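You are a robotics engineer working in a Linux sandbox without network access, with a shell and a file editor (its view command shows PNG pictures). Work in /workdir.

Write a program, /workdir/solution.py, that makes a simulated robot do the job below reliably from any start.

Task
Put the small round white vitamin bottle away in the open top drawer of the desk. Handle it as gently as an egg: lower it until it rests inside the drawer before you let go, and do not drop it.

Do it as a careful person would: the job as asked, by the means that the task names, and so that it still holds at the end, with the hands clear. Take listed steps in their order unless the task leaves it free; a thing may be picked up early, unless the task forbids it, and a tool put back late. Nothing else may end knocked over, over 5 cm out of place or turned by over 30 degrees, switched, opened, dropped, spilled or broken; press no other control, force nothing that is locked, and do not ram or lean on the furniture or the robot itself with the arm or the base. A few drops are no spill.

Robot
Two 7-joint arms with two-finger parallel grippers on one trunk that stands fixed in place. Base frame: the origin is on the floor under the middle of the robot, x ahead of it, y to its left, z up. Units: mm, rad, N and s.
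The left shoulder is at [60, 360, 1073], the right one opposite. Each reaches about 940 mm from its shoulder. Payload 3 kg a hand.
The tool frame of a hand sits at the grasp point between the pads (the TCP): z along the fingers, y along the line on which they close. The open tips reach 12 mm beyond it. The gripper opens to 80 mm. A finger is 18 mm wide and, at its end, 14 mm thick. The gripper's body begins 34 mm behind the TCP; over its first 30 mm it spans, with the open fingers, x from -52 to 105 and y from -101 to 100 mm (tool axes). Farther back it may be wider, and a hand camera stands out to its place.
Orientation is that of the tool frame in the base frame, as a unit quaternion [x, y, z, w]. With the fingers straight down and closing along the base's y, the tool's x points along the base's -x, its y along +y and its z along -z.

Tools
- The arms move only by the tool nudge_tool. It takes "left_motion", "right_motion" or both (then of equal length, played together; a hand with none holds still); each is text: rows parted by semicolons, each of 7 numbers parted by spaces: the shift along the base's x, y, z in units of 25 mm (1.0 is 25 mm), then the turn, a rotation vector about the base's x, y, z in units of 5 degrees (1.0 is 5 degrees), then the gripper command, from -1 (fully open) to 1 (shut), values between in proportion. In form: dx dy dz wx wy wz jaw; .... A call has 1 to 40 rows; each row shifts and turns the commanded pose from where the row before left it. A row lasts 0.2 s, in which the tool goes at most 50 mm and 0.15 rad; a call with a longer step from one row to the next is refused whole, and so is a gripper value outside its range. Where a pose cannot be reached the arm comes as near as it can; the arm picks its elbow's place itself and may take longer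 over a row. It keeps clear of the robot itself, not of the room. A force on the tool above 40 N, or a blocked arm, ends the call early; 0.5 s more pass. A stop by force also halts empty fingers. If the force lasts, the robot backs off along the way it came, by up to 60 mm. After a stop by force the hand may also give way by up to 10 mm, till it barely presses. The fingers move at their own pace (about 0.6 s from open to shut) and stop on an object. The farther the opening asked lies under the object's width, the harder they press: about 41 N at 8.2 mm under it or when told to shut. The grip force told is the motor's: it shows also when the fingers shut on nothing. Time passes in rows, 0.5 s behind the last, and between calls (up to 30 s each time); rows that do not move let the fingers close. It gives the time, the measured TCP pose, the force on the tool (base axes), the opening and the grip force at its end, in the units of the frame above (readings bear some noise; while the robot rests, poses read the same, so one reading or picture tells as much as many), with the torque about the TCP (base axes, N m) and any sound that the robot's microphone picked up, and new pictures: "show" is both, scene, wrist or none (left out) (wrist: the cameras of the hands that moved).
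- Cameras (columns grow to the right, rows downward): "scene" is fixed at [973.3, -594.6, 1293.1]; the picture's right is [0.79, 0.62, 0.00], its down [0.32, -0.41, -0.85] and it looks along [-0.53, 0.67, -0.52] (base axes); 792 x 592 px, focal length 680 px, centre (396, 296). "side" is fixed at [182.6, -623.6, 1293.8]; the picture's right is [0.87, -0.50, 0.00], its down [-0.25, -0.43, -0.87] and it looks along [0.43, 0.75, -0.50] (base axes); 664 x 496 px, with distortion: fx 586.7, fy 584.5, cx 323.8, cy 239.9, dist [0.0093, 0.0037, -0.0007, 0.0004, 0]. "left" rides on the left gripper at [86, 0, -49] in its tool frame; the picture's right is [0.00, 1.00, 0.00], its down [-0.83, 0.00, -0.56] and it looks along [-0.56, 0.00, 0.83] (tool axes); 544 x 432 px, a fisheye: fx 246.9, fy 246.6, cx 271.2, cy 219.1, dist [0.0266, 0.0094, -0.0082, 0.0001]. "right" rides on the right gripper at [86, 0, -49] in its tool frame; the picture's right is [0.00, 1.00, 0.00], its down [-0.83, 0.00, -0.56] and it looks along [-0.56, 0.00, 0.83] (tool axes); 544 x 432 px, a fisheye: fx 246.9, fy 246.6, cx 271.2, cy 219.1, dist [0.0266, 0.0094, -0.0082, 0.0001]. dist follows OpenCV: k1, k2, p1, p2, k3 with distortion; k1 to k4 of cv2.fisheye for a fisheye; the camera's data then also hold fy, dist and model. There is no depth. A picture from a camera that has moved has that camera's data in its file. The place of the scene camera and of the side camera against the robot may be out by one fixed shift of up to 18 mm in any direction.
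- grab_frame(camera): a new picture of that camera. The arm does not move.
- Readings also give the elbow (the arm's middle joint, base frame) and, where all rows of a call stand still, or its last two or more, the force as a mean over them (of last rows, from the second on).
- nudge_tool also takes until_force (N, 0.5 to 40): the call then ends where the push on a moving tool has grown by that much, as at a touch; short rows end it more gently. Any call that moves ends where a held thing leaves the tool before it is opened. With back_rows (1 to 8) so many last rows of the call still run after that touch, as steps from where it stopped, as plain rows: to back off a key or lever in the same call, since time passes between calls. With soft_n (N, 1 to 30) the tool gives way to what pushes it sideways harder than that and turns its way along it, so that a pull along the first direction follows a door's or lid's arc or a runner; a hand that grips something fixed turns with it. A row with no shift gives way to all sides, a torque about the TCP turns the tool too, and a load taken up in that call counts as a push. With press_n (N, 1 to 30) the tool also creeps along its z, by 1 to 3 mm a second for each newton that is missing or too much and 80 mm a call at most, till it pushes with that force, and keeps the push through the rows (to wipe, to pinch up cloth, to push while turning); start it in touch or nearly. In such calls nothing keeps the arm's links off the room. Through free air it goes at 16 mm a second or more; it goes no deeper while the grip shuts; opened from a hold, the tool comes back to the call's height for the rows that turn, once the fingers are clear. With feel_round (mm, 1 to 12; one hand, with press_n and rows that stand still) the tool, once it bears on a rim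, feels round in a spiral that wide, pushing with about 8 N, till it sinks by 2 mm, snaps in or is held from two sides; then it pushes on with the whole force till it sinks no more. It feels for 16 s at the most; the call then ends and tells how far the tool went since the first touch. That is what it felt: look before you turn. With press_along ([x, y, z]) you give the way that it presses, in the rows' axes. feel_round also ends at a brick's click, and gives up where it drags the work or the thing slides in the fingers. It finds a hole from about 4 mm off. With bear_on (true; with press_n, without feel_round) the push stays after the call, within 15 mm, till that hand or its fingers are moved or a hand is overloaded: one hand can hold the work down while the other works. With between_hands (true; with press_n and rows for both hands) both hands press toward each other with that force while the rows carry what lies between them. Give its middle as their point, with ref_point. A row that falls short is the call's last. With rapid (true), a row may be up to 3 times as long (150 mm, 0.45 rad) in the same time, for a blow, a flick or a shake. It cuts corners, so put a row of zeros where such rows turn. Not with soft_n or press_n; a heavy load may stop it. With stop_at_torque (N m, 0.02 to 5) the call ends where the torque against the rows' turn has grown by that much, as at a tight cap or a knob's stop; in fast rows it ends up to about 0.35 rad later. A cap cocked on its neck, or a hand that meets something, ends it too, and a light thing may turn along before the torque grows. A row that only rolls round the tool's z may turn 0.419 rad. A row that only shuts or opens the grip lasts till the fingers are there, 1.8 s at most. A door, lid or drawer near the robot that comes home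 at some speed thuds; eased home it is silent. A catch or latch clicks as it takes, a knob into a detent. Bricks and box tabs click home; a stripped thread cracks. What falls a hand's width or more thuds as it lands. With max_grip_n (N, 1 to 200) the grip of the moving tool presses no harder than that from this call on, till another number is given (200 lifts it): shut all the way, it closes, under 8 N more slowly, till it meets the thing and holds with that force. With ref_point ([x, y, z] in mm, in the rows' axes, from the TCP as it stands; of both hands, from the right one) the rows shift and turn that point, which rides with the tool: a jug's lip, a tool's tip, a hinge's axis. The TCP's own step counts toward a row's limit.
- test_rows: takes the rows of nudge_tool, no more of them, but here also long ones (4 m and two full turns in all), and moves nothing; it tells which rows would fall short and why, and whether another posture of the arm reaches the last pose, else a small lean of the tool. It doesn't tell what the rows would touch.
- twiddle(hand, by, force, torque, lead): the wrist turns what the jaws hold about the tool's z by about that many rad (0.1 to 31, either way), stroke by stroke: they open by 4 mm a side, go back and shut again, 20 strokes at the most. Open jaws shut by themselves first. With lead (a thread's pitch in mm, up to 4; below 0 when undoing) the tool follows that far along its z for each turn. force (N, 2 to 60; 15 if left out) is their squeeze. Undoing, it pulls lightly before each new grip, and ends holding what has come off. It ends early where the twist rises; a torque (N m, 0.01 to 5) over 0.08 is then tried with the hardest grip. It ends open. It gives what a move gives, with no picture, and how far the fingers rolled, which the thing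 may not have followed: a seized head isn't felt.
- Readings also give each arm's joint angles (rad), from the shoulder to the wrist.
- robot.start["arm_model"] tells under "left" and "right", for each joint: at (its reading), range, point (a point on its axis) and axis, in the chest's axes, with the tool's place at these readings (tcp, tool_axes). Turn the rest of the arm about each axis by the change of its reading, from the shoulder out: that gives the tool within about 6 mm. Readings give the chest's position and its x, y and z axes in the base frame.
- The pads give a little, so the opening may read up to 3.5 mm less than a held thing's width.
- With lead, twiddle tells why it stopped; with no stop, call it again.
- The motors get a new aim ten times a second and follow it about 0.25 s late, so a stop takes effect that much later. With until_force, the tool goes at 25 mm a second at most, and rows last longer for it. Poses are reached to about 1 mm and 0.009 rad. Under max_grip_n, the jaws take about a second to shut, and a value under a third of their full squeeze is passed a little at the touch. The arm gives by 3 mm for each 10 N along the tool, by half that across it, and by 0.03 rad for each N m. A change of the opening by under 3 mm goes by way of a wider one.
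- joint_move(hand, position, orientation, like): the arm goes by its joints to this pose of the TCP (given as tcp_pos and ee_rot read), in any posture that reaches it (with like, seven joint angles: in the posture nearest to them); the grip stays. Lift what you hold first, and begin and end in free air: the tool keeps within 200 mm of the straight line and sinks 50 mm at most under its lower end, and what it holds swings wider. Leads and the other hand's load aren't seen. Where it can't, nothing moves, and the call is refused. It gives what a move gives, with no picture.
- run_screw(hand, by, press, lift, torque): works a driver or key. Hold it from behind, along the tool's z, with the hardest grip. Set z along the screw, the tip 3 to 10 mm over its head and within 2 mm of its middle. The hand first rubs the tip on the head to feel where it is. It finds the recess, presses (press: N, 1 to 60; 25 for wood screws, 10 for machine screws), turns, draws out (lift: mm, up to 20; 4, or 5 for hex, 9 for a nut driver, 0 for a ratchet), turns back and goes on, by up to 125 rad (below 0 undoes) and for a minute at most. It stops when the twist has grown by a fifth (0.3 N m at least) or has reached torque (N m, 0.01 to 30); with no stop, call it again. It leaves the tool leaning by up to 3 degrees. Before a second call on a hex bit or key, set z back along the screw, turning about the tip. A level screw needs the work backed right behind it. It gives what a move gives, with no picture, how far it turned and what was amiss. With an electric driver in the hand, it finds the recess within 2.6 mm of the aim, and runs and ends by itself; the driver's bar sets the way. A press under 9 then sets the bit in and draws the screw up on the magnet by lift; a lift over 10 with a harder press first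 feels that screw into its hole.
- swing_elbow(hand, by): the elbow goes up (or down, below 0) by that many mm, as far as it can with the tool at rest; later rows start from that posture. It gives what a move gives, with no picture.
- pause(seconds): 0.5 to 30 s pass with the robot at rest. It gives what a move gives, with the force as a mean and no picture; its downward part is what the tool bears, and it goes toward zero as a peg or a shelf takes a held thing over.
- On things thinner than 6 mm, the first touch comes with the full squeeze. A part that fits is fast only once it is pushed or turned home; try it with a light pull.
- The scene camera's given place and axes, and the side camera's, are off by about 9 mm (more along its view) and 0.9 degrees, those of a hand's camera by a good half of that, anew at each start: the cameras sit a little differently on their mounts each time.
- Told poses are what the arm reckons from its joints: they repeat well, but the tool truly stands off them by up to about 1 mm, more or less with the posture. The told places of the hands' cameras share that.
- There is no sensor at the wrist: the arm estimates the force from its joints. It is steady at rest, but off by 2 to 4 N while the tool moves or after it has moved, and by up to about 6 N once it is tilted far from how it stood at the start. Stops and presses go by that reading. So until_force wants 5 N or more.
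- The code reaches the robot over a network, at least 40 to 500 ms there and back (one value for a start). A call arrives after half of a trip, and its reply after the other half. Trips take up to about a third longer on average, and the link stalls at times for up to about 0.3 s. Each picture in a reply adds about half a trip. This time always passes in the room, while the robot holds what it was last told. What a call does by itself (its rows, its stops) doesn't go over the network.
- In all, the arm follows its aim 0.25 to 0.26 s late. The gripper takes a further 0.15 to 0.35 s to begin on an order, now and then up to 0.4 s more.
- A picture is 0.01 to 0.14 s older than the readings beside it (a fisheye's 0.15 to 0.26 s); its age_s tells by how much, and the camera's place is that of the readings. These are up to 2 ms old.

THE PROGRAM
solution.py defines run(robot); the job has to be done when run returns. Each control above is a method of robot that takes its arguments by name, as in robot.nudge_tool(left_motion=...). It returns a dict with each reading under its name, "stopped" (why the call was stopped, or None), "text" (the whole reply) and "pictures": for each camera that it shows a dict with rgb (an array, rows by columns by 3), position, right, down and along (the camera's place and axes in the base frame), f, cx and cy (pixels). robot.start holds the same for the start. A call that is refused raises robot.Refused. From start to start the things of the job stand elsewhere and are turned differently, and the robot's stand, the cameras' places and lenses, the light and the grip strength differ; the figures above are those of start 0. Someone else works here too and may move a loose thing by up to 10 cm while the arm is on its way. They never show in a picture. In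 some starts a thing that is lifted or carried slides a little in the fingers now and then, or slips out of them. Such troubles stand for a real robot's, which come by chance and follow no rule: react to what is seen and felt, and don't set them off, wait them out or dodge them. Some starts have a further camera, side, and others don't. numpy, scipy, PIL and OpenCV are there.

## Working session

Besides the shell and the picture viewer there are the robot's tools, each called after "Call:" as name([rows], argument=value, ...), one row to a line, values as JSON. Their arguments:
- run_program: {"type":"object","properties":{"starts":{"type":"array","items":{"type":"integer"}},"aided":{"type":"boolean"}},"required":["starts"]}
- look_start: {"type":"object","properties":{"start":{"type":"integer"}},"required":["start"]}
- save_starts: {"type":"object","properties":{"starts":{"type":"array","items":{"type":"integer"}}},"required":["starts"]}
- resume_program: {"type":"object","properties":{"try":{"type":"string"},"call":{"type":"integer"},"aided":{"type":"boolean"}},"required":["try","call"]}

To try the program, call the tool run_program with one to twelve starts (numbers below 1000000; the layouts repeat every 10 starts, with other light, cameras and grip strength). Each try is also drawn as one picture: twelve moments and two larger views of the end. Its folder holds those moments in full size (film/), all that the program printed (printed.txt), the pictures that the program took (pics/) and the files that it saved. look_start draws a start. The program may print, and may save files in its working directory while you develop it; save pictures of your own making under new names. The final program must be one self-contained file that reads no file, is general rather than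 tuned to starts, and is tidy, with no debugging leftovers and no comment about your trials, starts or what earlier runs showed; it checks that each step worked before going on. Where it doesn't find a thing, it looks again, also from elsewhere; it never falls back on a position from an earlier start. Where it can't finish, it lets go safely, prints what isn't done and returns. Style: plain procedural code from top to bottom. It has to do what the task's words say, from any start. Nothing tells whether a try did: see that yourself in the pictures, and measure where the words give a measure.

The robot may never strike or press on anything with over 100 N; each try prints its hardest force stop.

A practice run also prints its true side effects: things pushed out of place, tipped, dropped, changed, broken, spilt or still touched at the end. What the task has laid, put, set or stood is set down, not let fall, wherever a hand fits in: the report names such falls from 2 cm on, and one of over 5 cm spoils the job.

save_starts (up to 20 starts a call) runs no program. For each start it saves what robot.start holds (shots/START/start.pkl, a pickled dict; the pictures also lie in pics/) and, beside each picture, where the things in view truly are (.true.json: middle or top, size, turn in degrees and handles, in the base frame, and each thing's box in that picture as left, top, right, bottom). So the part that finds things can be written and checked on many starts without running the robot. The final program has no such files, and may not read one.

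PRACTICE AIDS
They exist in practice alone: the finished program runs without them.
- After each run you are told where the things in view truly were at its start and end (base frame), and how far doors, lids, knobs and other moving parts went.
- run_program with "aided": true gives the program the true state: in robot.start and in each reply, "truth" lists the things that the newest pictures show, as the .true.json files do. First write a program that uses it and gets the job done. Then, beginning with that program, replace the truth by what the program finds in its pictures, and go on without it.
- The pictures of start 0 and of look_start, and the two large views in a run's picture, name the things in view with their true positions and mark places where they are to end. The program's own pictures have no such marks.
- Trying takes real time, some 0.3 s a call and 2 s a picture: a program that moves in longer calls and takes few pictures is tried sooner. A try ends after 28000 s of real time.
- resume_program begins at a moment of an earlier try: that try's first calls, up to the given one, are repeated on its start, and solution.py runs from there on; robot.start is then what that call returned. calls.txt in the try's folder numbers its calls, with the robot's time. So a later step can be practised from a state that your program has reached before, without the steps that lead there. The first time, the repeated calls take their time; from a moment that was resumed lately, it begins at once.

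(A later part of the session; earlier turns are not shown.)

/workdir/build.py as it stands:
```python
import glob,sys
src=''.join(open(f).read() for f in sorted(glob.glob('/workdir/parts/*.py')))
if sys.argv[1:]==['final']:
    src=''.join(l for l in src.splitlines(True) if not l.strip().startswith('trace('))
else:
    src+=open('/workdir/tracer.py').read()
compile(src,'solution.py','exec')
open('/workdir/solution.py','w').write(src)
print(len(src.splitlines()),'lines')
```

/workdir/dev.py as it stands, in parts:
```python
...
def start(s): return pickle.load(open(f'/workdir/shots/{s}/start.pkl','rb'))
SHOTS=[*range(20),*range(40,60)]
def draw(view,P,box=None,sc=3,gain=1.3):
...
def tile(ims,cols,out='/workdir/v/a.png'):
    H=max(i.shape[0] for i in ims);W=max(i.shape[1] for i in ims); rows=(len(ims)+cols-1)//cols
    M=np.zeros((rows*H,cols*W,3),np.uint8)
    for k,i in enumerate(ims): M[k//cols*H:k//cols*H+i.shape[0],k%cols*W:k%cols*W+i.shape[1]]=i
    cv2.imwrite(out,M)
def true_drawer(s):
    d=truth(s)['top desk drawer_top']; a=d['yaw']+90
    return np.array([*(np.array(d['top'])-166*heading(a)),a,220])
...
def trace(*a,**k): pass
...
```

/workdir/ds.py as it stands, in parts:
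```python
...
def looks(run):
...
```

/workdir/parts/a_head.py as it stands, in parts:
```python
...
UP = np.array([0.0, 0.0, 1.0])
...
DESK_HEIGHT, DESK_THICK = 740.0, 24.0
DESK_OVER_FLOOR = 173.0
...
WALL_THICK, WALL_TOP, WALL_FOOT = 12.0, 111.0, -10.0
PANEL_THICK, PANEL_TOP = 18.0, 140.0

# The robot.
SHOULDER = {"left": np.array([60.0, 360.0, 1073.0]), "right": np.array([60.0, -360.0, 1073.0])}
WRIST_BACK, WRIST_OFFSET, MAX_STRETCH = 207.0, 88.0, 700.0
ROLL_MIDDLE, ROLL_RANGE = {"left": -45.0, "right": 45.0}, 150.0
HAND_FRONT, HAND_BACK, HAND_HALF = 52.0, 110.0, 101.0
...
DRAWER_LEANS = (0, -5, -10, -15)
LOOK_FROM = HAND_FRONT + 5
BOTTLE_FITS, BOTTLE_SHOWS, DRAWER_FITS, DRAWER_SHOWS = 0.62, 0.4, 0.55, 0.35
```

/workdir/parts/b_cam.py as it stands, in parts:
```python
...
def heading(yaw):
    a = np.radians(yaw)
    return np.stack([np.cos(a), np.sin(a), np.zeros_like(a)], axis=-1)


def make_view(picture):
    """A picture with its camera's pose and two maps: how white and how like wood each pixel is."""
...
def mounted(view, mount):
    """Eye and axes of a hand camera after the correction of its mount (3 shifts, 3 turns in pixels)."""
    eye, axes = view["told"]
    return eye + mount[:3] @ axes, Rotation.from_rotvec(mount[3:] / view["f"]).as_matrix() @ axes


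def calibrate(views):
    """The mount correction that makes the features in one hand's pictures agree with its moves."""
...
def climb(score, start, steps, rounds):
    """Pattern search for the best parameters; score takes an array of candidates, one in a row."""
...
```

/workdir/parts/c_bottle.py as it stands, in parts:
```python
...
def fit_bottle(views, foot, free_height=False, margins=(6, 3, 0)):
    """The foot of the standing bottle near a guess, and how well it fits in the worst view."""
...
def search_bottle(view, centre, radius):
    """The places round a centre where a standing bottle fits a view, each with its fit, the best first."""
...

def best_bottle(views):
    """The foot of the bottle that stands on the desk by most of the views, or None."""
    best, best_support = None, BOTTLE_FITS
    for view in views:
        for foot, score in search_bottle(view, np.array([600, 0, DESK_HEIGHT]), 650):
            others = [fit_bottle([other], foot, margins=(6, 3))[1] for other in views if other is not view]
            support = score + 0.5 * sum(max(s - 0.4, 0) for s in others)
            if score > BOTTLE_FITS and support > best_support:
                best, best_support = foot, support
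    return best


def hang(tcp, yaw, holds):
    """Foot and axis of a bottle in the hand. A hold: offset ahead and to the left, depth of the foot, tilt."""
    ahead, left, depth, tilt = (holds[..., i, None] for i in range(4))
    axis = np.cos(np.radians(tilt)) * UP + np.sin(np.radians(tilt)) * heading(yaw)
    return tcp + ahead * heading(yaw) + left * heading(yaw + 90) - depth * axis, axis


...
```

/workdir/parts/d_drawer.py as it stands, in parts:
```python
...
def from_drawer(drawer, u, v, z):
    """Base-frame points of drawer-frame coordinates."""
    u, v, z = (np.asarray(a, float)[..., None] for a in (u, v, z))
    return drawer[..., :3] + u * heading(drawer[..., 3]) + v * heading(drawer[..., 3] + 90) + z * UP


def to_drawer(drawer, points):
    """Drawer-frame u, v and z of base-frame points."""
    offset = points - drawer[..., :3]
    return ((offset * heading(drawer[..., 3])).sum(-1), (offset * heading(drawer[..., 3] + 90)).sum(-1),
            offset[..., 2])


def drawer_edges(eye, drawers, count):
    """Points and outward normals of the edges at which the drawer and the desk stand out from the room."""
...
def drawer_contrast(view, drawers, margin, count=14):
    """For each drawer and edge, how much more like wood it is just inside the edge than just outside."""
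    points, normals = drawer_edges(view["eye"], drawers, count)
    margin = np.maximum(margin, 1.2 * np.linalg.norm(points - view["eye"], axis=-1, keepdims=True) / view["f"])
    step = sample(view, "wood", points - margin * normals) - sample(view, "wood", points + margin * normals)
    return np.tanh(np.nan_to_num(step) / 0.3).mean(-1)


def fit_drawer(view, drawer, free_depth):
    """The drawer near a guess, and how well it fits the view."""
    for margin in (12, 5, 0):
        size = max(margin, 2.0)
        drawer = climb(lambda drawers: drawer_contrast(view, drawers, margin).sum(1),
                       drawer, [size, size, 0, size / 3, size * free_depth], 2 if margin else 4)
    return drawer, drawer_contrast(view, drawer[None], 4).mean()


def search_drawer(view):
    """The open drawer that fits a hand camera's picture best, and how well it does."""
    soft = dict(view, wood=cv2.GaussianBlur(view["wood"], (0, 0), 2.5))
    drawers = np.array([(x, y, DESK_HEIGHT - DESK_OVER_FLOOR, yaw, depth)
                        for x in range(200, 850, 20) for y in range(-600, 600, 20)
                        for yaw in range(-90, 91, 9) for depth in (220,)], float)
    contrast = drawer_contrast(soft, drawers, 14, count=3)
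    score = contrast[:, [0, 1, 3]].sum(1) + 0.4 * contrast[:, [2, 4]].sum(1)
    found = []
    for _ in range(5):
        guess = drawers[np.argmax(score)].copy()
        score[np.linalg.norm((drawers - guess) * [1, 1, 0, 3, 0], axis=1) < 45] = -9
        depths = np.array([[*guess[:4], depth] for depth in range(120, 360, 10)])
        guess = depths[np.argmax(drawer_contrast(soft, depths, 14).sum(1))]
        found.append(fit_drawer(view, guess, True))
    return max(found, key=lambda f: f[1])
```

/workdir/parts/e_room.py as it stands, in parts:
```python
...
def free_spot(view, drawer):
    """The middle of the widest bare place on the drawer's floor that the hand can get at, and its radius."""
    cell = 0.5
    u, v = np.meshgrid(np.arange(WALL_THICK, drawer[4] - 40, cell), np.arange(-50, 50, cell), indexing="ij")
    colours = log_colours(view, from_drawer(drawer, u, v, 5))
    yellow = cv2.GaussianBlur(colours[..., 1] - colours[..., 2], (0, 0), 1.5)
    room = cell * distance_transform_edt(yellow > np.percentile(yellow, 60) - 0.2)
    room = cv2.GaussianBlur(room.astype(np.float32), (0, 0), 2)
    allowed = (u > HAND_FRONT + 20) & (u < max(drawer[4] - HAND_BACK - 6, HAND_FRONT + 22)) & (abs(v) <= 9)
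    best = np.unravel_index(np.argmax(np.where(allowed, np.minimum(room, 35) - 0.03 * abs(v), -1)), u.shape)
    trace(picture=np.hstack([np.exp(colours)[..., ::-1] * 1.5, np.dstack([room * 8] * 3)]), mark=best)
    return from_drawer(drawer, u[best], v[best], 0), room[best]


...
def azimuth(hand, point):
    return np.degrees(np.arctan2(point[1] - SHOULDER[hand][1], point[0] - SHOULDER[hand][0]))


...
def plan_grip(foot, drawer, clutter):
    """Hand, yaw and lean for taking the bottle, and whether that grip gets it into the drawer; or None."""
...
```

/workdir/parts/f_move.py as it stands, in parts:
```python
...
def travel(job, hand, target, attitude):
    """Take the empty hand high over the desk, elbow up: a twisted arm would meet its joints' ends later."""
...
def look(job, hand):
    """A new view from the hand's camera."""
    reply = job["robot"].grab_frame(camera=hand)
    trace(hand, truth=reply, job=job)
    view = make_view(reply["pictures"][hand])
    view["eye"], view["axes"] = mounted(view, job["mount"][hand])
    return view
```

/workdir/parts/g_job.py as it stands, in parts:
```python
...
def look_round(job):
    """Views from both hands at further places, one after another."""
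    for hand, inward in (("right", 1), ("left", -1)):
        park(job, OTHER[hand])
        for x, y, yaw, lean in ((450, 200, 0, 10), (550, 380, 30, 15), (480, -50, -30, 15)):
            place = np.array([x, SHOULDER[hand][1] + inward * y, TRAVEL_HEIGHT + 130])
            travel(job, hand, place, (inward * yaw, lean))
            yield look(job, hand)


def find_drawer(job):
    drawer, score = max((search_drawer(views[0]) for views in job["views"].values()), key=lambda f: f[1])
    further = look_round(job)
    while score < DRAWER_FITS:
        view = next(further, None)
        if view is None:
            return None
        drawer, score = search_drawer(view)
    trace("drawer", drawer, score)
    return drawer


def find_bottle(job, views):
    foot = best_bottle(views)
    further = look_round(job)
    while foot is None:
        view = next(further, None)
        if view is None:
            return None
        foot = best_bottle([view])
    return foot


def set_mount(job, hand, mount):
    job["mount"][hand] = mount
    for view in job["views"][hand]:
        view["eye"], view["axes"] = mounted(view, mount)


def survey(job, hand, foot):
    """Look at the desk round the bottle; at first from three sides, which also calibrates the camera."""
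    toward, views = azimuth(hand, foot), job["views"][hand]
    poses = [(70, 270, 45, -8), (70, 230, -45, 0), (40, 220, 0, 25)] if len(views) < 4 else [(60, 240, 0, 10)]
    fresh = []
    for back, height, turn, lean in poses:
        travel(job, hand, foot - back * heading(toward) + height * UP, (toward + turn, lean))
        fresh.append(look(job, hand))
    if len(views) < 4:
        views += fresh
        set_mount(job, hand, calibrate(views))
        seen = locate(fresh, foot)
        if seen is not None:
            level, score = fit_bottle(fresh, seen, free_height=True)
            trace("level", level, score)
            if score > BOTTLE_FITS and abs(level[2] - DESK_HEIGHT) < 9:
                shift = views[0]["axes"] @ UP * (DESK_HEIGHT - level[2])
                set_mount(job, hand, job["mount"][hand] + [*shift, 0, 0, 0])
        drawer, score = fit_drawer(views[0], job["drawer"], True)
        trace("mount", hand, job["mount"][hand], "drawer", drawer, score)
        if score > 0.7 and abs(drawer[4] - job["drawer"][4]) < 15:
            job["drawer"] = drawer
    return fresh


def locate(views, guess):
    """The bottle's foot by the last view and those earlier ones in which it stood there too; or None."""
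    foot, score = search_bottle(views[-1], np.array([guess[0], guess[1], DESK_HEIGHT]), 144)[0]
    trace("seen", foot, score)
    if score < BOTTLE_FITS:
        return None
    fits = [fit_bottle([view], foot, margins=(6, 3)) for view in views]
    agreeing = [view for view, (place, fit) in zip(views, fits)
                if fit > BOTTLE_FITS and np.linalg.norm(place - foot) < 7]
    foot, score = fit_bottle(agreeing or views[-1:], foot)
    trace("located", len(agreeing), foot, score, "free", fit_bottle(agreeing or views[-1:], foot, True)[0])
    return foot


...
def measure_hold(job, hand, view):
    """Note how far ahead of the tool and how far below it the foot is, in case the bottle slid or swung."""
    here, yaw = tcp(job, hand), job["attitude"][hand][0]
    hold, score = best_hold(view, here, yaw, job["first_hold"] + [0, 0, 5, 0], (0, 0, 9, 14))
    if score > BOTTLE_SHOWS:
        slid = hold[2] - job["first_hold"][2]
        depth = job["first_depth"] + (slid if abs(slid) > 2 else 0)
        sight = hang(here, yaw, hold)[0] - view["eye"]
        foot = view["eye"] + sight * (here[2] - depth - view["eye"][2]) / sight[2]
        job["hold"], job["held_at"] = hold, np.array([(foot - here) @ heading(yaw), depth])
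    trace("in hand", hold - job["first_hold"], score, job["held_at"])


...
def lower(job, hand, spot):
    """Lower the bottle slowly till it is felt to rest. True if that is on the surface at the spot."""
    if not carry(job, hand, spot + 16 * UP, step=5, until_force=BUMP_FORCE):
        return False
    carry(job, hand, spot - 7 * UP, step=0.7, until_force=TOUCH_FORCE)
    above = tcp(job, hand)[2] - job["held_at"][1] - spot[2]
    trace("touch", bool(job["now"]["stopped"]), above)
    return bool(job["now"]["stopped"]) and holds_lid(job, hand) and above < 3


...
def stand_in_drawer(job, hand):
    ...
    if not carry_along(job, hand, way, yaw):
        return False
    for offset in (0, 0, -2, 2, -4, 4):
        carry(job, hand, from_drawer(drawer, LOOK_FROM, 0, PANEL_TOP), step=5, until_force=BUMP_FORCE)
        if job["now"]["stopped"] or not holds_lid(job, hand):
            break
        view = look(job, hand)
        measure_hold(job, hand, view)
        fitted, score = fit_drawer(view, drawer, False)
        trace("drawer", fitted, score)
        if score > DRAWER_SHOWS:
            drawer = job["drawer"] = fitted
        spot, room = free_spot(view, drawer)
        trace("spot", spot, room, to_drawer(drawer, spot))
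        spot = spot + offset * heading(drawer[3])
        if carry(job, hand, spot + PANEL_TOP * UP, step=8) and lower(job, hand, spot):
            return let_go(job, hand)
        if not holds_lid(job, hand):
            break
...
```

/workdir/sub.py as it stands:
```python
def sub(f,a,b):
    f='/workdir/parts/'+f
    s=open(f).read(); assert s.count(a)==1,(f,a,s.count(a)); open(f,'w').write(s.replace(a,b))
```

View /workdir/runs/015_start777776/film.png

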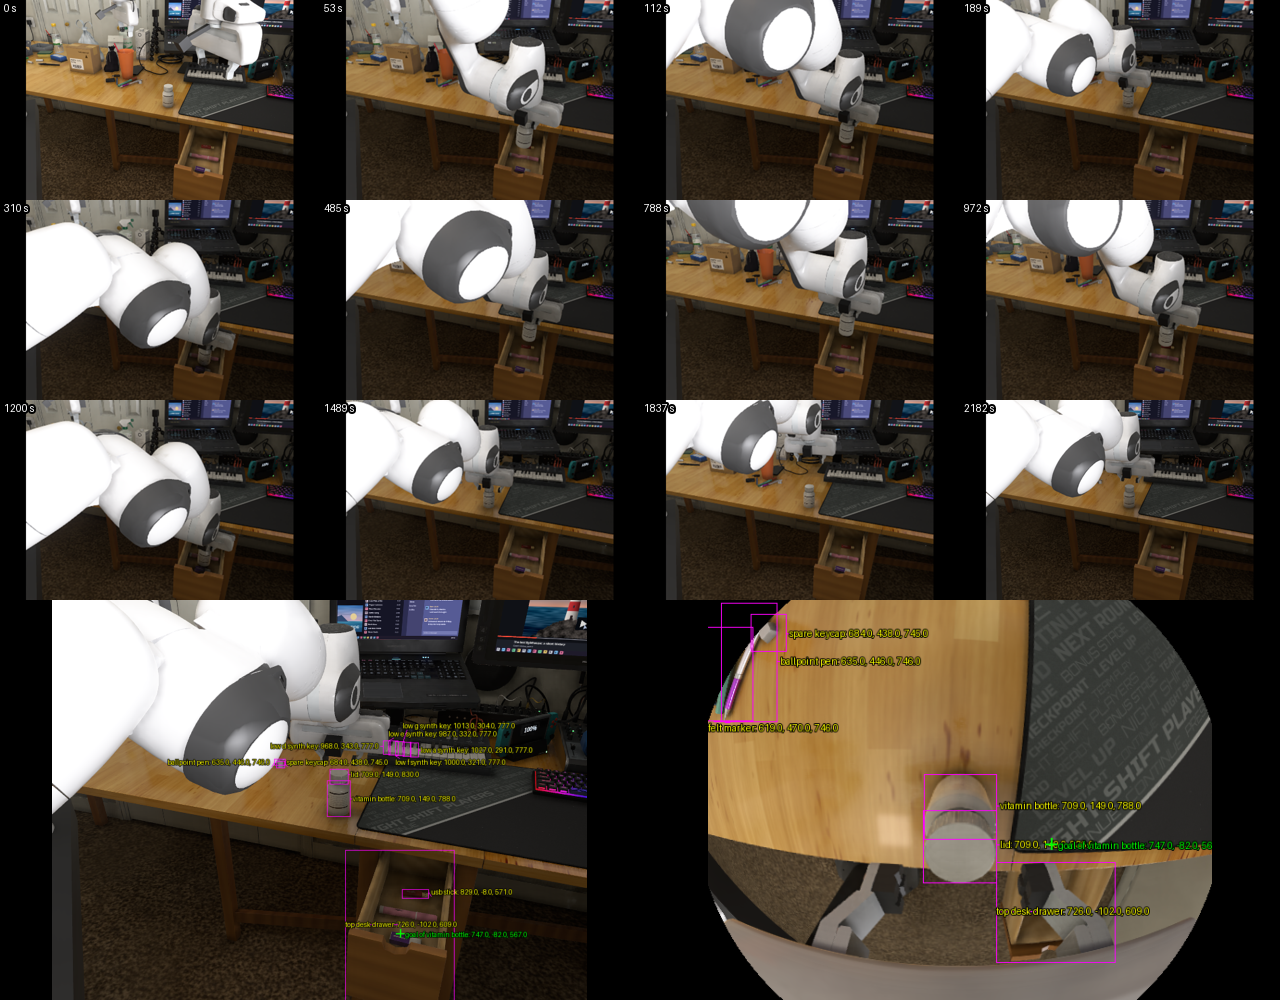

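```bash
cd /workdir && cat ds.py dev.py | head -90; ls runs/015_start777776/pics | head -30; grep -n "^drawer\|^spot\|^mount" runs/015_start90213/trace.txt; grep -h "^drawer" runs/015_*/trace.txt runs/014_*/trace.txt | head -0
```

```text
from dev import *
import re
def looks(run):
    d='/workdir/runs/'+run; s=int(run.split('start')[1])
    L=open(d+'/trace.txt').read().splitlines()
    mounts={}
    for l in L:
        if l.startswith('mount'): mounts[l.split()[1]]=np.array([float(x) for x in re.findall(r'-?[\d.]+',l[:l.index(']')])])
    N=[l for l in L if l.startswith('    ')]
    calls=[l.split()[3] for l in open(d+'/calls.txt') if len(l.split())>3]
    pics=sorted(f[:-4] for f in glob.glob(d+'/pics/*.png') if '/000_' not in f)
    out=[];n=0;k=0;gripped=False
    for c in calls:
        if c=='nudge_tool': n+=1
        elif c=='grab_frame' and k<len(pics):
            l=N[n-1]; p=load(pics[k]); h=pics[k].split('_')[-1]; k+=1
            if h not in mounts: continue
            x=[float(v) for v in re.findall(r'-?[\d.]+',l.split('stopped')[0])]
            v=make_view(p); v['eye'],v['axes']=mounted(v,mounts[h])
            r=v['told'][1][0]
            gripped|=x[7]<45
            out.append(dict(run=run,s=s,name=pics[k-1][-9:],view=v,hand=h,tcp=np.array(x[1:4]),w=x[7],yaw=np.degrees(np.arctan2(-r[0],r[1])),fresh=not gripped))
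    return out
import glob,json,pickle,time,sys
exec(''.join(open(f).read() for f in sorted(glob.glob('/workdir/parts/*.py'))))
from lib import load
np.set_printoptions(precision=2,suppress=True,linewidth=200)
def truth(s):
    T={}
    for k in (s,s%10,s%10+10,s%10+40,s%10+50):
        for f in glob.glob(f'/workdir/shots/{k}/pics/*.true.json'):
            for t in json.load(open(f))['things']: T.setdefault(t['name']+('_top' if 'top' in t else ''),t)
    return T
def start(s): return pickle.load(open(f'/workdir/shots/{s}/start.pkl','rb'))
SHOTS=[*range(20),*range(40,60)]
def draw(view,P,box=None,sc=3,gain=1.3):
    uv=project(view,P); 
    if box is None:
        c=uv.mean(0); r=int(max(np.ptp(uv,axis=0))/2+15); box=(int(c[0]-r),int(c[1]-r),2*r); sc=400/(2*r)
    M=np.array([[sc,0,-box[0]*sc],[0,sc,-box[1]*sc]],float); n=int(round(box[2]*sc))
    im=cv2.warpAffine(np.clip(view['rgb'][:,:,::-1]*gain,0,255).astype(np.uint8),M,(n,n),flags=cv2.INTER_CUBIC)
    for p in (uv-box[:2])*sc:
        if abs(p).max()<1e4: cv2.circle(im,(int(round(p[0])),int(round(p[1]))),1,(255,0,255),-1)
    return im
def tile(ims,cols,out='/workdir/v/a.png'):
    H=max(i.shape[0] for i in ims);W=max(i.shape[1] for i in ims); rows=(len(ims)+cols-1)//cols
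    M=np.zeros((rows*H,cols*W,3),np.uint8)
    for k,i in enumerate(ims): M[k//cols*H:k//cols*H+i.shape[0],k%cols*W:k%cols*W+i.shape[1]]=i
    cv2.imwrite(out,M)
def true_drawer(s):
    d=truth(s)['top desk drawer_top']; a=d['yaw']+90
    return np.array([*(np.array(d['top'])-166*heading(a)),a,220])
def true_foot(s):
    return np.array(truth(s)['vitamin bottle']['centre'])-[0,0,48]
def trace(*a,**k): pass
np.set_printoptions(legacy='1.25')
000_left.json
000_left.png
000_right.json
000_right.png
000_scene.json
000_scene.png
000_side.json
000_side.png
006_right.json
006_right.png
010_right.json
010_right.png
014_right.json
014_right.png
020_right.json
020_right.png
022_right.json
022_right.png
026_right.json
026_right.png
033_right.json
033_right.png
042_right.json
042_right.png
050_right.json
050_right.png
059_right.json
059_right.png
068_right.json
068_right.png
1:drawer [ 360.   -234.5   567.      0.33  218.  ] 0.68741274
18:mount left [ 0.33  0.92  1.47  1.44  1.48 -1.2 ] drawer [ 351.5  -243.25  567.     -0.25  222.  ] 0.17796585
46:drawer [ 383.25 -235.75  567.     -0.17  218.  ] 0.4471859
47:spot [ 455.78 -226.96  567.  ] 12.9481125 (72.50000000000006, 8.999999999999996, array(0.))
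59:drawer [ 358.5 -236.   567.    -0.   218. ] 0.416502
60:spot [ 447. -227.  567.] 21.238049 (88.5, 9.000000000000005, array(0.))
72:drawer [ 358.75 -235.75  567.     -0.08  218.  ] 0.41993695
73:spot [ 443.74 -239.37  567.  ] 25.89012 (85.0, -3.499999999999992, array(0.))
```

```bash
cd /workdir && sed -i "s/if c=='nudge_tool': n+=1/if c in ('nudge_tool','joint_move'): n+=1/" ds.py && head -5 runs/015_start777776/calls.txt && cat > t16.py <<'E'
from ds import *
ims=[]
for run in ['015_start777776','015_start90213','015_start600085','015_start123','015_start28452','015_start15239']:
    Ls=[l for l in looks(run) if l['w']<45 and l['tcp'][2]<810 and l['tcp'][2]>780]
    l=Ls[0]; D=true_drawer(l['s']); v=l['view']
    P,N=drawer_edges(v['eye'],D[None],14)
    print(run,l['name'],l['tcp'],l['yaw'],'true',D,drawer_contrast(v,D[None],4), 'eye',to_drawer(D,v['eye']))
    ims.append(draw(v,P.reshape(-1,3),box=(0,0,544),sc=1.0,gain=1.6)[:432])
tile(ims,3)
E
python t16.py
```

```text
1 3.6 s joint_move
2 5.0 s nudge_tool
3 7.9 s joint_move
4 9.4 s nudge_tool
5 9.8 s grab_frame
015_start777776 033_right [ 669.1 -160.1  795.6] -147.18077651463554 true [ 629.62 -199.38  567.     45.    220.  ] [[0.1  0.96 0.   0.99 0.14]] eye (121.31335175858854, -14.192685273304505, array(303.08))
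015_start90213 /035_left [ 417.6 -233.3  794.6] -179.63904136449977 true [ 354. -236.  567.    0.  220.] [[0.12 0.96 0.   0.96 0.  ]] eye (133.249252, 2.263230000000001, array(296.91))
015_start600085 033_right [ 642.1 -188.6  792.3] -147.15219969801973 true [ 593.62 -234.38  567.     45.    220.  ] [[0.38 0.96 0.   0.99 0.  ]] eye (156.7574815093227, -15.73944105206347, array(275.02))
015_start123 /034_left [ 416.7 -237.3  794.7] 179.87967903989414 true [ 354. -236.  567.    0.  220.] [[0.09 0.94 0.11 0.94 0.14]] eye (138.556756, 3.003108000000006, array(310.03))
015_start28452 032_right [ 633.5 -194.9  794.5] -150.49461666559802 true [ 593.62 -234.38  567.     45.    220.  ] [[0.43 0.99 0.   0.99 0.  ]] eye (127.09345896268235, -17.187870804471387, array(293.9))
015_start15239 /034_left [666.5 -90.9 795.5] -141.1129139525451 true [ 629.62 -128.38  567.     45.    220.  ] [[0.25 0.99 0.   0.99 0.  ]] eye (129.62408240967758, -7.532924505492417, array(285.71))
```

View /workdir/v/a.png

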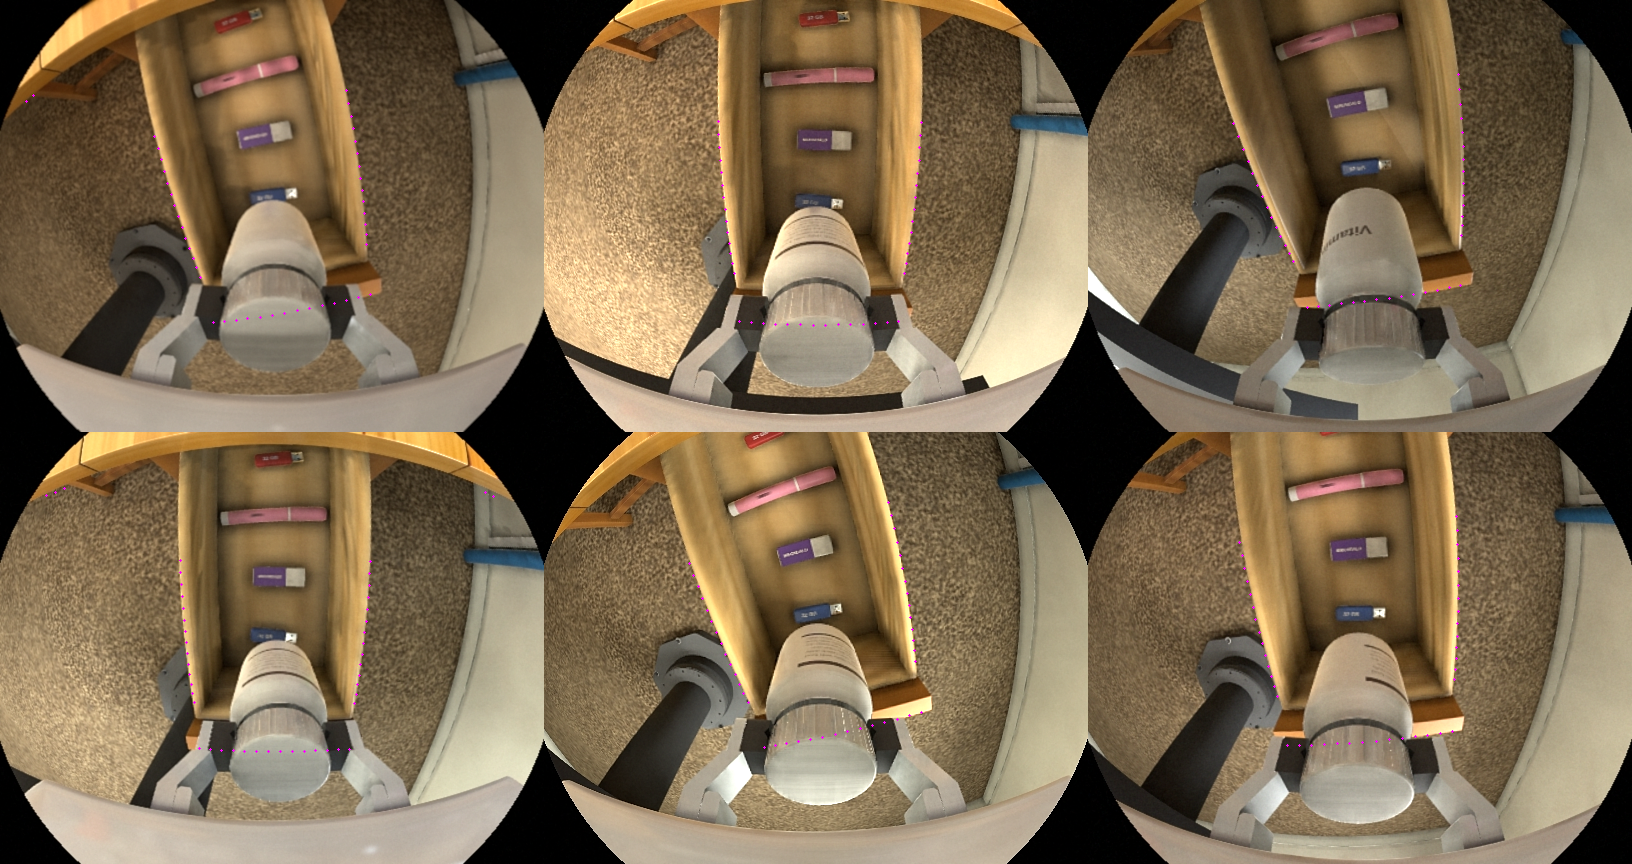

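```bash
cd /workdir && cat > t17.py <<'E'
from dev import *
import re
for d in sorted(glob.glob('runs/01[0145]_*')):
    s=int(d.split('start')[1]); D=true_drawer(s)
    try: L=open(d+'/trace.txt').read().splitlines()
    except: continue
    o=[]
    for l in L:
        if l.startswith('drawer') or l.startswith('mount'):
            x=[float(v) for v in re.findall(r'-?[\d.]+',l[l.index('drawer'):])]
            u,v,_=to_drawer(D,np.array(x[:3]))
            o.append('%s u%5.1f e%5.1f v%5.1f y%4.1f s%.2f'%(l[0],u,u+x[4]-220,v,x[3]-D[3],x[5]))
    print('%-7d'%s,' | '.join(o[:3]))
E
python t17.py; cat t5.py
```

```text
from dev import *
o=[]
for s in SHOTS:
    V=[make_view(p) for p in start(s)['pictures'].values()]
    f=best_bottle(V); g=best_bottle([make_view(start(s)['pictures']['left'])])
    o.append((s,*[-1 if x is None else round(np.linalg.norm(x-true_foot(s))) for x in (f,g)]))
print(o)Traceback (most recent call last):
  File "/workdir/t17.py", line 10, in <module>
    x=[float(v) for v in re.findall(r'-?[\d.]+',l[l.index('drawer'):])]
                                                  ~~~~~~~^^^^^^^^^^
ValueError: substring not found
```

```bash
cd /workdir && sed -i "s/if l.startswith('drawer') or l.startswith('mount'):/if (l.startswith('drawer') or l.startswith('mount')) and 'drawer' in l:/" t17.py && python t17.py
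```

```text
100     d u -0.7 e  2.0 v -2.3 y-0.5 s0.90 | d u -1.4 e -2.4 v  0.5 y 0.0 s0.90 | d u  4.6 e-59.4 v  0.9 y 0.0 s0.52
101     d u -4.8 e -7.0 v -2.3 y 0.5 s0.84 | d u 77.0 e  1.8 v -4.2 y 0.3 s0.53 | d u -0.5 e-17.0 v  0.2 y-0.2 s0.50
102     d u  0.2 e  0.9 v -5.3 y 0.4 s0.93 | m u  0.2 e -0.8 v -1.4 y 0.0 s0.93 | d u  0.5 e -0.5 v -0.0 y 0.1 s0.48
103     d u  6.2 e  2.2 v -4.8 y 0.1 s0.84 | m u  1.2 e 16.5 v -3.0 y 0.2 s0.24
104     d u -0.9 e  1.1 v -3.9 y-0.3 s0.84 | m u -1.4 e -1.7 v -1.6 y-0.2 s0.71 | d u -0.7 e -1.0 v  0.2 y-0.2 s0.46
105     d u -7.8 e-12.8 v -5.5 y 0.8 s0.86 | m u -1.2 e -1.0 v -0.7 y 0.0 s0.87 | d u -0.3 e -0.1 v  0.2 y-0.2 s0.46
106     d u -2.5 e -3.5 v  3.0 y 0.0 s0.83 | m u -1.4 e -2.4 v -0.9 y 0.1 s0.83 | d u -0.2 e -1.2 v -0.0 y 0.6 s0.45
107     d u  1.8 e  1.5 v  6.9 y-0.2 s0.83 | m u  2.0 e  1.0 v -0.0 y 0.1 s0.61 | d u  3.2 e  2.9 v  0.5 y-0.2 s0.49
108     d u -2.6 e -2.9 v -1.8 y-0.5 s0.88 | m u -0.9 e -0.6 v -1.1 y 0.0 s0.73 | m u -1.8 e -1.8 v  0.5 y-0.2 s0.88
109     d u  2.0 e  8.0 v -8.5 y 0.6 s0.75 | m u -1.4 e -0.7 v -4.1 y 0.2 s0.70
110     d u -4.8 e  2.7 v -1.1 y-0.2 s0.81 | m u  0.4 e -0.9 v -0.2 y 0.4 s0.79 | d u  3.4 e  2.1 v -1.8 y 0.1 s0.47
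111     d u -2.2 e -5.8 v -1.0 y 0.2 s0.81 | m u  1.8 e  3.0 v -3.2 y 0.4 s0.77 | d u -0.8 e  0.5 v -0.5 y 0.1 s0.50
112     d u -0.7 e -1.2 v -5.1 y-0.3 s0.86 | m u -1.4 e -0.7 v -0.9 y-0.2 s0.87 | d u  0.9 e  1.6 v  1.4 y-0.4 s0.46
113     d u  4.0 e -3.8 v -9.5 y-0.1 s0.73 | m u  3.2 e  6.2 v -3.0 y 1.1 s0.53 | d u  6.5 e -1.2 v -1.5 y 0.6 s0.41
114     d u  2.5 e  2.2 v  1.6 y-0.2 s0.78 | m u  1.2 e  1.7 v -4.9 y 0.2 s0.73 | d u  0.0 e  0.5 v -1.2 y-0.1 s0.47
116     d u -4.4 e -1.7 v -6.4 y 0.7 s0.86 | m u -1.2 e -0.7 v -1.1 y 0.1 s0.86 | d u  1.2 e  1.7 v -0.0 y 0.2 s0.46
117     d u -0.7 e -0.2 v  2.7 y-0.1 s0.89 | m u -1.1 e -1.1 v -3.4 y 0.1 s0.72 | d u -3.0 e -3.0 v  1.1 y 0.2 s0.45
118     d u -8.1 e -6.1 v  1.9 y-0.4 s0.80 | m u  0.9 e-12.4 v  2.8 y-2.8 s0.53 | m u -1.2 e -0.5 v -0.0 y 0.0 s0.80
119     d u -0.3 e -5.6 v -0.2 y-0.2 s0.79 | m u -1.8 e -1.0 v -2.3 y-0.1 s0.46 | d u -0.2 e -5.4 v -1.4 y 0.1 s0.45
121     d u  3.8 e  6.2 v -6.2 y 0.7 s0.75 | m u  0.8 e  1.5 v -2.8 y 0.3 s0.73 | d u -0.5 e  0.2 v -0.5 y-0.1 s0.51
115     d u  0.4 e  3.1 v  1.6 y-0.2 s0.92 | m u -0.2 e  2.6 v -0.0 y-0.1 s0.92 | d u -1.1 e  1.7 v -0.9 y-0.1 s0.46
123     d u  5.2 e  2.8 v -1.2 y 0.1 s0.60 | m u 52.2 e  0.5 v -3.2 y 0.4 s0.60 | d u  6.2 e  3.8 v  0.8 y 0.2 s0.45
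15239   d u -4.9 e -1.4 v  0.9 y-0.1 s0.90 | m u -0.7 e -1.7 v  5.1 y-0.3 s0.58 | d u -0.7 e  2.8 v -0.2 y-0.1 s0.44
28452   d u -4.6 e -7.3 v  0.2 y 0.0 s0.91 | m u -0.2 e -0.2 v -0.4 y-0.2 s0.92 | d u  0.0 e  0.0 v -0.2 y-0.1 s0.48
351764  d u -0.7 e -2.7 v  0.9 y 0.2 s0.83 | m u  2.8 e  1.8 v -1.6 y 0.1 s0.68 | d u  0.5 e -1.5 v -0.0 y 0.1 s0.50
4731    d u -3.5 e -3.5 v -5.2 y-0.3 s0.71 | m u  0.5 e  1.5 v -6.0 y 0.2 s0.65 | d u -1.5 e -1.5 v -1.8 y 0.3 s0.50
48120   d u -6.0 e -8.5 v -7.6 y 0.8 s0.77 | m u -2.3 e -1.0 v -1.4 y 0.0 s0.78 | d u -2.5 e -1.2 v -0.9 y 0.0 s0.44
600085  d u  9.9 e 10.2 v -1.2 y-0.4 s0.84 | m u 17.2 e  0.4 v -0.0 y 0.0 s0.81 | d u -0.7 e -0.5 v  1.2 y-0.6 s0.47
777776  d u -1.6 e -4.8 v  3.5 y 0.1 s0.80 | m u -0.7 e -0.5 v  0.5 y-0.1 s0.81 | d u 18.6 e 18.8 v  0.4 y-0.2 s0.43
812347  d u -2.6 e -3.4 v  3.9 y 0.3 s0.81 | m u  0.4 e -0.4 v -0.9 y-0.1 s0.72 | d u  0.0 e -0.7 v  0.9 y-0.3 s0.51
90213   d u  6.0 e  4.0 v  1.5 y 0.3 s0.69 | m u -2.5 e -0.5 v -7.2 y-0.2 s0.18 | d u 29.2 e 27.2 v  0.3 y-0.2 s0.45
934568  d u -0.5 e -6.8 v  0.4 y-0.1 s0.80 | m u -4.8 e -1.0 v -7.4 y 0.1 s0.67 | m u  0.4 e  3.1 v -0.2 y 0.1 s0.82
```

```bash
cd /workdir && cp -r parts parts_v15 && cat > e1.py <<'E'
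from sub import sub
sub('d_drawer.py','''def fit_drawer(view, drawer, free_depth):
    """The drawer near a guess, and how well it fits the view."""
    for margin in (12, 5, 0):
        size = max(margin, 2.0)
        drawer = climb(lambda drawers: drawer_contrast(view, drawers, margin).sum(1),
                       drawer, [size, size, 0, size / 3, size * free_depth], 2 if margin else 4)
    return drawer, drawer_contrast(view, drawer[None], 4).mean()
''','''def fit_drawer(view, guess, edges=ALL_EDGES):
    """The drawer near a guess, and how well those edges fit. The side walls tell nothing about its length."""
    def changed(changes):
        front, left, turn, back = changes.T
        return np.column_stack([from_drawer(guess, front, left, 0), guess[3] + turn, guess[4] + back - front])

    change, lengthwise = np.zeros(4), edges == ALL_EDGES
    for margin in (12, 5, 0):
        change = climb(lambda changes: drawer_contrast(view, changed(changes), margin)[:, edges].sum(1),
                       change, max(margin, 2) * np.array([lengthwise, 1, 1 / 3, lengthwise]), 2 if margin else 4)
    drawer = changed(change[None])
    return drawer[0], drawer_contrast(view, drawer, 4)[0, edges].mean()
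''')
sub('d_drawer.py','''    score = contrast[:, [0, 1, 3]].sum(1) + 0.4 * contrast[:, [2, 4]].sum(1)
''','''    score = contrast[:, FRONT_EDGE + SIDE_EDGES].sum(1) + 0.4 * contrast[:, DESK_EDGES].sum(1)
''')
sub('d_drawer.py','found.append(fit_drawer(view, guess, True))','found.append(fit_drawer(view, guess))')
sub('d_drawer.py','''    drawers = np.array([(x, y, DESK_HEIGHT - DESK_OVER_FLOOR, yaw, depth)
                        for x in range(200, 850, 20) for y in range(-600, 600, 20)
                        for yaw in range(-90, 91, 9) for depth in (220,)], float)
''','''    drawers = np.array([(x, y, DESK_HEIGHT - DESK_OVER_FLOOR, yaw, OPEN_DEPTH) for x in range(200, 850, 20)
                        for y in range(-600, 600, 20) for yaw in range(-90, 91, 9)], float)
''')
sub('a_head.py','''PANEL_THICK, PANEL_TOP = 18.0, 140.0
''','''PANEL_THICK, PANEL_TOP = 18.0, 140.0
OPEN_DEPTH = 220.0
FRONT_EDGE, SIDE_EDGES, DESK_EDGES = [0], [1, 3], [2, 4]
ALL_EDGES = FRONT_EDGE + SIDE_EDGES + DESK_EDGES
''')
sub('a_head.py','BOTTLE_FITS, BOTTLE_SHOWS, DRAWER_FITS, DRAWER_SHOWS = 0.62, 0.4, 0.55, 0.35','BOTTLE_FITS, BOTTLE_SHOWS, DRAWER_FITS = 0.62, 0.4, 0.55')
sub('g_job.py','fit_drawer(views[0], job["drawer"], True)','fit_drawer(views[0], job["drawer"])')
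sub('g_job.py','''fit_drawer(view, drawer, False)''','''fit_drawer(view, drawer, SIDE_EDGES)''')
sub('g_job.py','''        if score > DRAWER_SHOWS:''','''        if score > DRAWER_FITS:''')
sub('e_room.py','''    allowed = (u > HAND_FRONT + 20) & (u < max(drawer[4] - HAND_BACK - 6, HAND_FRONT + 22)) & (abs(v) <= 9)
    best = np.unravel_index(np.argmax(np.where(allowed, np.minimum(room, 35) - 0.03 * abs(v), -1)), u.shape)
''','''    middle, play = (HAND_FRONT + drawer[4] - HAND_BACK) / 2, max((drawer[4] - HAND_BACK - HAND_FRONT) / 2, 5)
    merit = np.minimum(room, 35) - 0.03 * abs(v) - 0.02 * abs(u - middle)
    best = np.unravel_index(np.argmax(np.where((abs(u - middle) < play) & (abs(v) <= 9), merit, -9)), u.shape)
''')
E
python e1.py && sed -i 's/middle, play = /middle, leeway = /; s/< play) &/< leeway) \&/' parts/e_room.py && grep -n leeway parts/e_room.py && cat > t18.py <<'E'
from dev import *
for s in SHOTS:
    P=start(s)['pictures']; D=true_drawer(s); t=time.time()
    R=[search_drawer(make_view(P[h])) for h in ('left','right')]
    d,sc=max(R,key=lambda f:f[1]); u,v,_=to_drawer(D,d[:3])
    print('%d: u%.0f e%.0f v%.0f y%.1f s%.2f'%(s,u,u+d[4]-220,v,d[3]-D[3],sc),end=' | ')
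E
python t18.py
```

```text
34:    middle, leeway = (HAND_FRONT + drawer[4] - HAND_BACK) / 2, max((drawer[4] - HAND_BACK - HAND_FRONT) / 2, 5)
36:    best = np.unravel_index(np.argmax(np.where((abs(u - middle) < leeway) & (abs(v) <= 9), merit, -9)), u.shape)
0: u3 e1 v-3 y0.5 s0.81 | 1: u3 e5 v4 y-0.3 s0.84 | 2: u0 e2 v-1 y-0.6 s0.77 | 3: u12 e4 v-8 y0.3 s0.74 | 4: u-3 e5 v6 y-0.8 s0.93 | 5: u0 e-3 v-3 y-0.6 s0.90 | 6: u-6 e-7 v-6 y0.7 s0.84 | 7: u-2 e-10 v5 y-0.8 s0.83 | 8: u-6 e-1 v-5 y-0.2 s0.78 | 9: u-3 e-8 v1 y0.1 s0.77 | 10: u-6 e-9 v-1 y-0.2 s0.87 | 11: u-9 e-4 v-12 y0.0 s0.70 | 12: u-1 e1 v10 y-0.8 s0.87 | 13: u-2 e-7 v-3 y0.2 s0.81 | 14: u-2 e-6 v3 y0.1 s0.89 | 15: u11 e14 v-2 y0.1 s0.81 | 16: u7 e2 v-13 y0.5 s0.80 | 17: u-8 e-12 v-6 y-0.2 s0.87 | 18: u-0 e-1 v3 y0.1 s0.82 | 19: u-7 e-6 v1 y-0.7 s0.81 | 40: u5 e4 v-3 y-0.2 s0.80 | 41: u-7 e-3 v9 y0.1 s0.73 | 42: u6 e8 v1 y-0.6 s0.82 | 43: u-3 e-2 v-1 y0.5 s0.81 | 44: u-0 e0 v-8 y-0.4 s0.92 | 45: u-0 e-3 v-1 y-0.2 s0.88 | 46: u-5 e-3 v0 y-0.5 s0.86 | 47: u3 e3 v6 y-0.7 s0.92 | 48: u-18 e-16 v2 y-0.3 s0.79 | 49: u-0 e-2 v-2 y0.1 s0.85 | 50: u1 e5 v3 y-0.8 s0.91 | 51: u-9 e-9 v5 y-0.1 s0.84 | 52: u-1 e3 v2 y0.4 s0.84 | 53: u-0 e-3 v1 y0.2 s0.60 | 54: u1 e4 v4 y-0.7 s0.92 | 55: u3 e4 v-2 y0.1 s0.87 | 56: u0 e-0 v-1 y-0.2 s0.91 | 57: u-6 e-8 v-1 y0.1 s0.86 | 58: u-6 e-6 v-0 y-1.3 s0.83 | 59: u-5 e2 v3 y0.1 s0.89 | 
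```

```bash
cd /workdir && cat > e2.py <<'E'
from sub import sub
s=open('parts/g_job.py').read()
def between(a,b):
    i=s.index(a); return s[i:s.index(b,i)]

sub('c_bottle.py',open('parts/c_bottle.py').read().split('def best_bottle')[1].split('def hang')[0].join(['def best_bottle','']),
'''def bottles_on_desk(views):
    """The feet of all that looks like the bottle standing on the desk, first that on which most views agree."""
    found = []
    for view in views:
        for foot, score in search_bottle(view, np.array([600, 0, DESK_HEIGHT]), 650):
            if score > BOTTLE_FITS:
                others = [fit_bottle([other], foot, margins=(6, 3))[1] for other in views if other is not view]
                found.append((foot, score + 0.5 * sum(max(fit - 0.4, 0) for fit in others)))
    return [foot for foot, _ in sorted(found, key=lambda f: -f[1])]


''')

sub('g_job.py',between('def find_drawer','def locate'),
'''def find_drawer(job):
    """The open drawer, from the hands' first pictures or else from further ones; or None."""
    first = [views[0] for views in job["views"].values()]
    for views in itertools.chain([first], look_round(job)):
        drawer, score = max((search_drawer(view) for view in views), key=lambda f: f[1])
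        trace("drawer", drawer, score)
        if score > DRAWER_FITS:
            return drawer
    return None


def find_bottle(job, first):
    """The foot of the bottle on the desk within reach, from these views or else from further ones; or None."""
    drawer = job["drawer"]
    for views in itertools.chain([first], look_round(job)):
        for foot in bottles_on_desk(views):
            if to_drawer(drawer, foot)[0] > drawer[4] and plan_grip(foot, drawer, NO_CLUTTER):
                return foot
    return None


def set_mount(job, hand, mount):
    job["mount"][hand] = mount
    for view in job["views"][hand]:
        view["eye"], view["axes"] = mounted(view, mount)


def look_at(job, hand, point, back, height, turn, lean):
    """A view from a height over a point of the desk's level, that much back toward the shoulder."""
    toward = azimuth(hand, point)
    travel(job, hand, point - back * heading(toward) + height * UP, (toward + turn, lean))
    return look(job, hand)


def survey(job, hand, foot):
    """Views of the bottle. A hand's first survey also calibrates its camera and measures the drawer with it."""
    if len(job["views"][hand]) > 1:
        return [look_at(job, hand, foot, 60, 240, 0, 10)]
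    over_drawer = look_at(job, hand, from_drawer(job["drawer"], 70, 0, DESK_OVER_FLOOR), -70, 240, 0, -10)
    views = [look_at(job, hand, foot, *pose) for pose in ((70, 270, 45, -8), (70, 230, -45, 0), (40, 220, 0, 25))]
    job["views"][hand] += [over_drawer, *views]
    set_mount(job, hand, calibrate(job["views"][hand]))
    seen = locate(views, foot)
    if seen is not None:
        level, score = fit_bottle(views, seen, free_height=True)
        trace("level", level, score)
        if score > BOTTLE_FITS and abs(level[2] - DESK_HEIGHT) < 9:
            shift = over_drawer["axes"] @ UP * (DESK_HEIGHT - level[2])
            set_mount(job, hand, job["mount"][hand] + [*shift, 0, 0, 0])
    drawer, score = fit_drawer(over_drawer, job["drawer"])
    trace("mount", hand, job["mount"][hand], "drawer", drawer, score)
    if score > DRAWER_FITS:
        job["drawer"] = drawer
    return views


''')
sub('g_job.py','            yield look(job, hand)','            yield [look(job, hand)]')
sub('g_job.py','"""Views from both hands at further places, one after another."""','"""Views from both hands at further places, one at a time."""')
sub('g_job.py','(slid if abs(slid) > 2 else 0)','(slid if slid > 2 else 0)')
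sub('g_job.py','and above < 3','and above < 4.5')
sub('a_head.py','LOOK_FROM = HAND_FRONT + 5\n','LOOK_FROM = HAND_FRONT + 5\nNO_CLUTTER = np.zeros((0, 3)), np.zeros(0)\n')
E
python e2.py && python build.py && sed -i 's/f=best_bottle(V); g=best_bottle(\[make_view(start(s)\[.pictures.\]\[.left.\])\])/f=bottles_on_desk(V)[0]; g=(bottles_on_desk([make_view(start(s)["pictures"]["left"])]) or [None])[0]/' t5.py && cat t5.py
```

```text
868 lines
from dev import *
o=[]
for s in SHOTS:
    V=[make_view(p) for p in start(s)['pictures'].values()]
    f=bottles_on_desk(V)[0]; g=(bottles_on_desk([make_view(start(s)["pictures"]["left"])]) or [None])[0]
    o.append((s,*[-1 if x is None else round(np.linalg.norm(x-true_foot(s))) for x in (f,g)]))
print(o)
```

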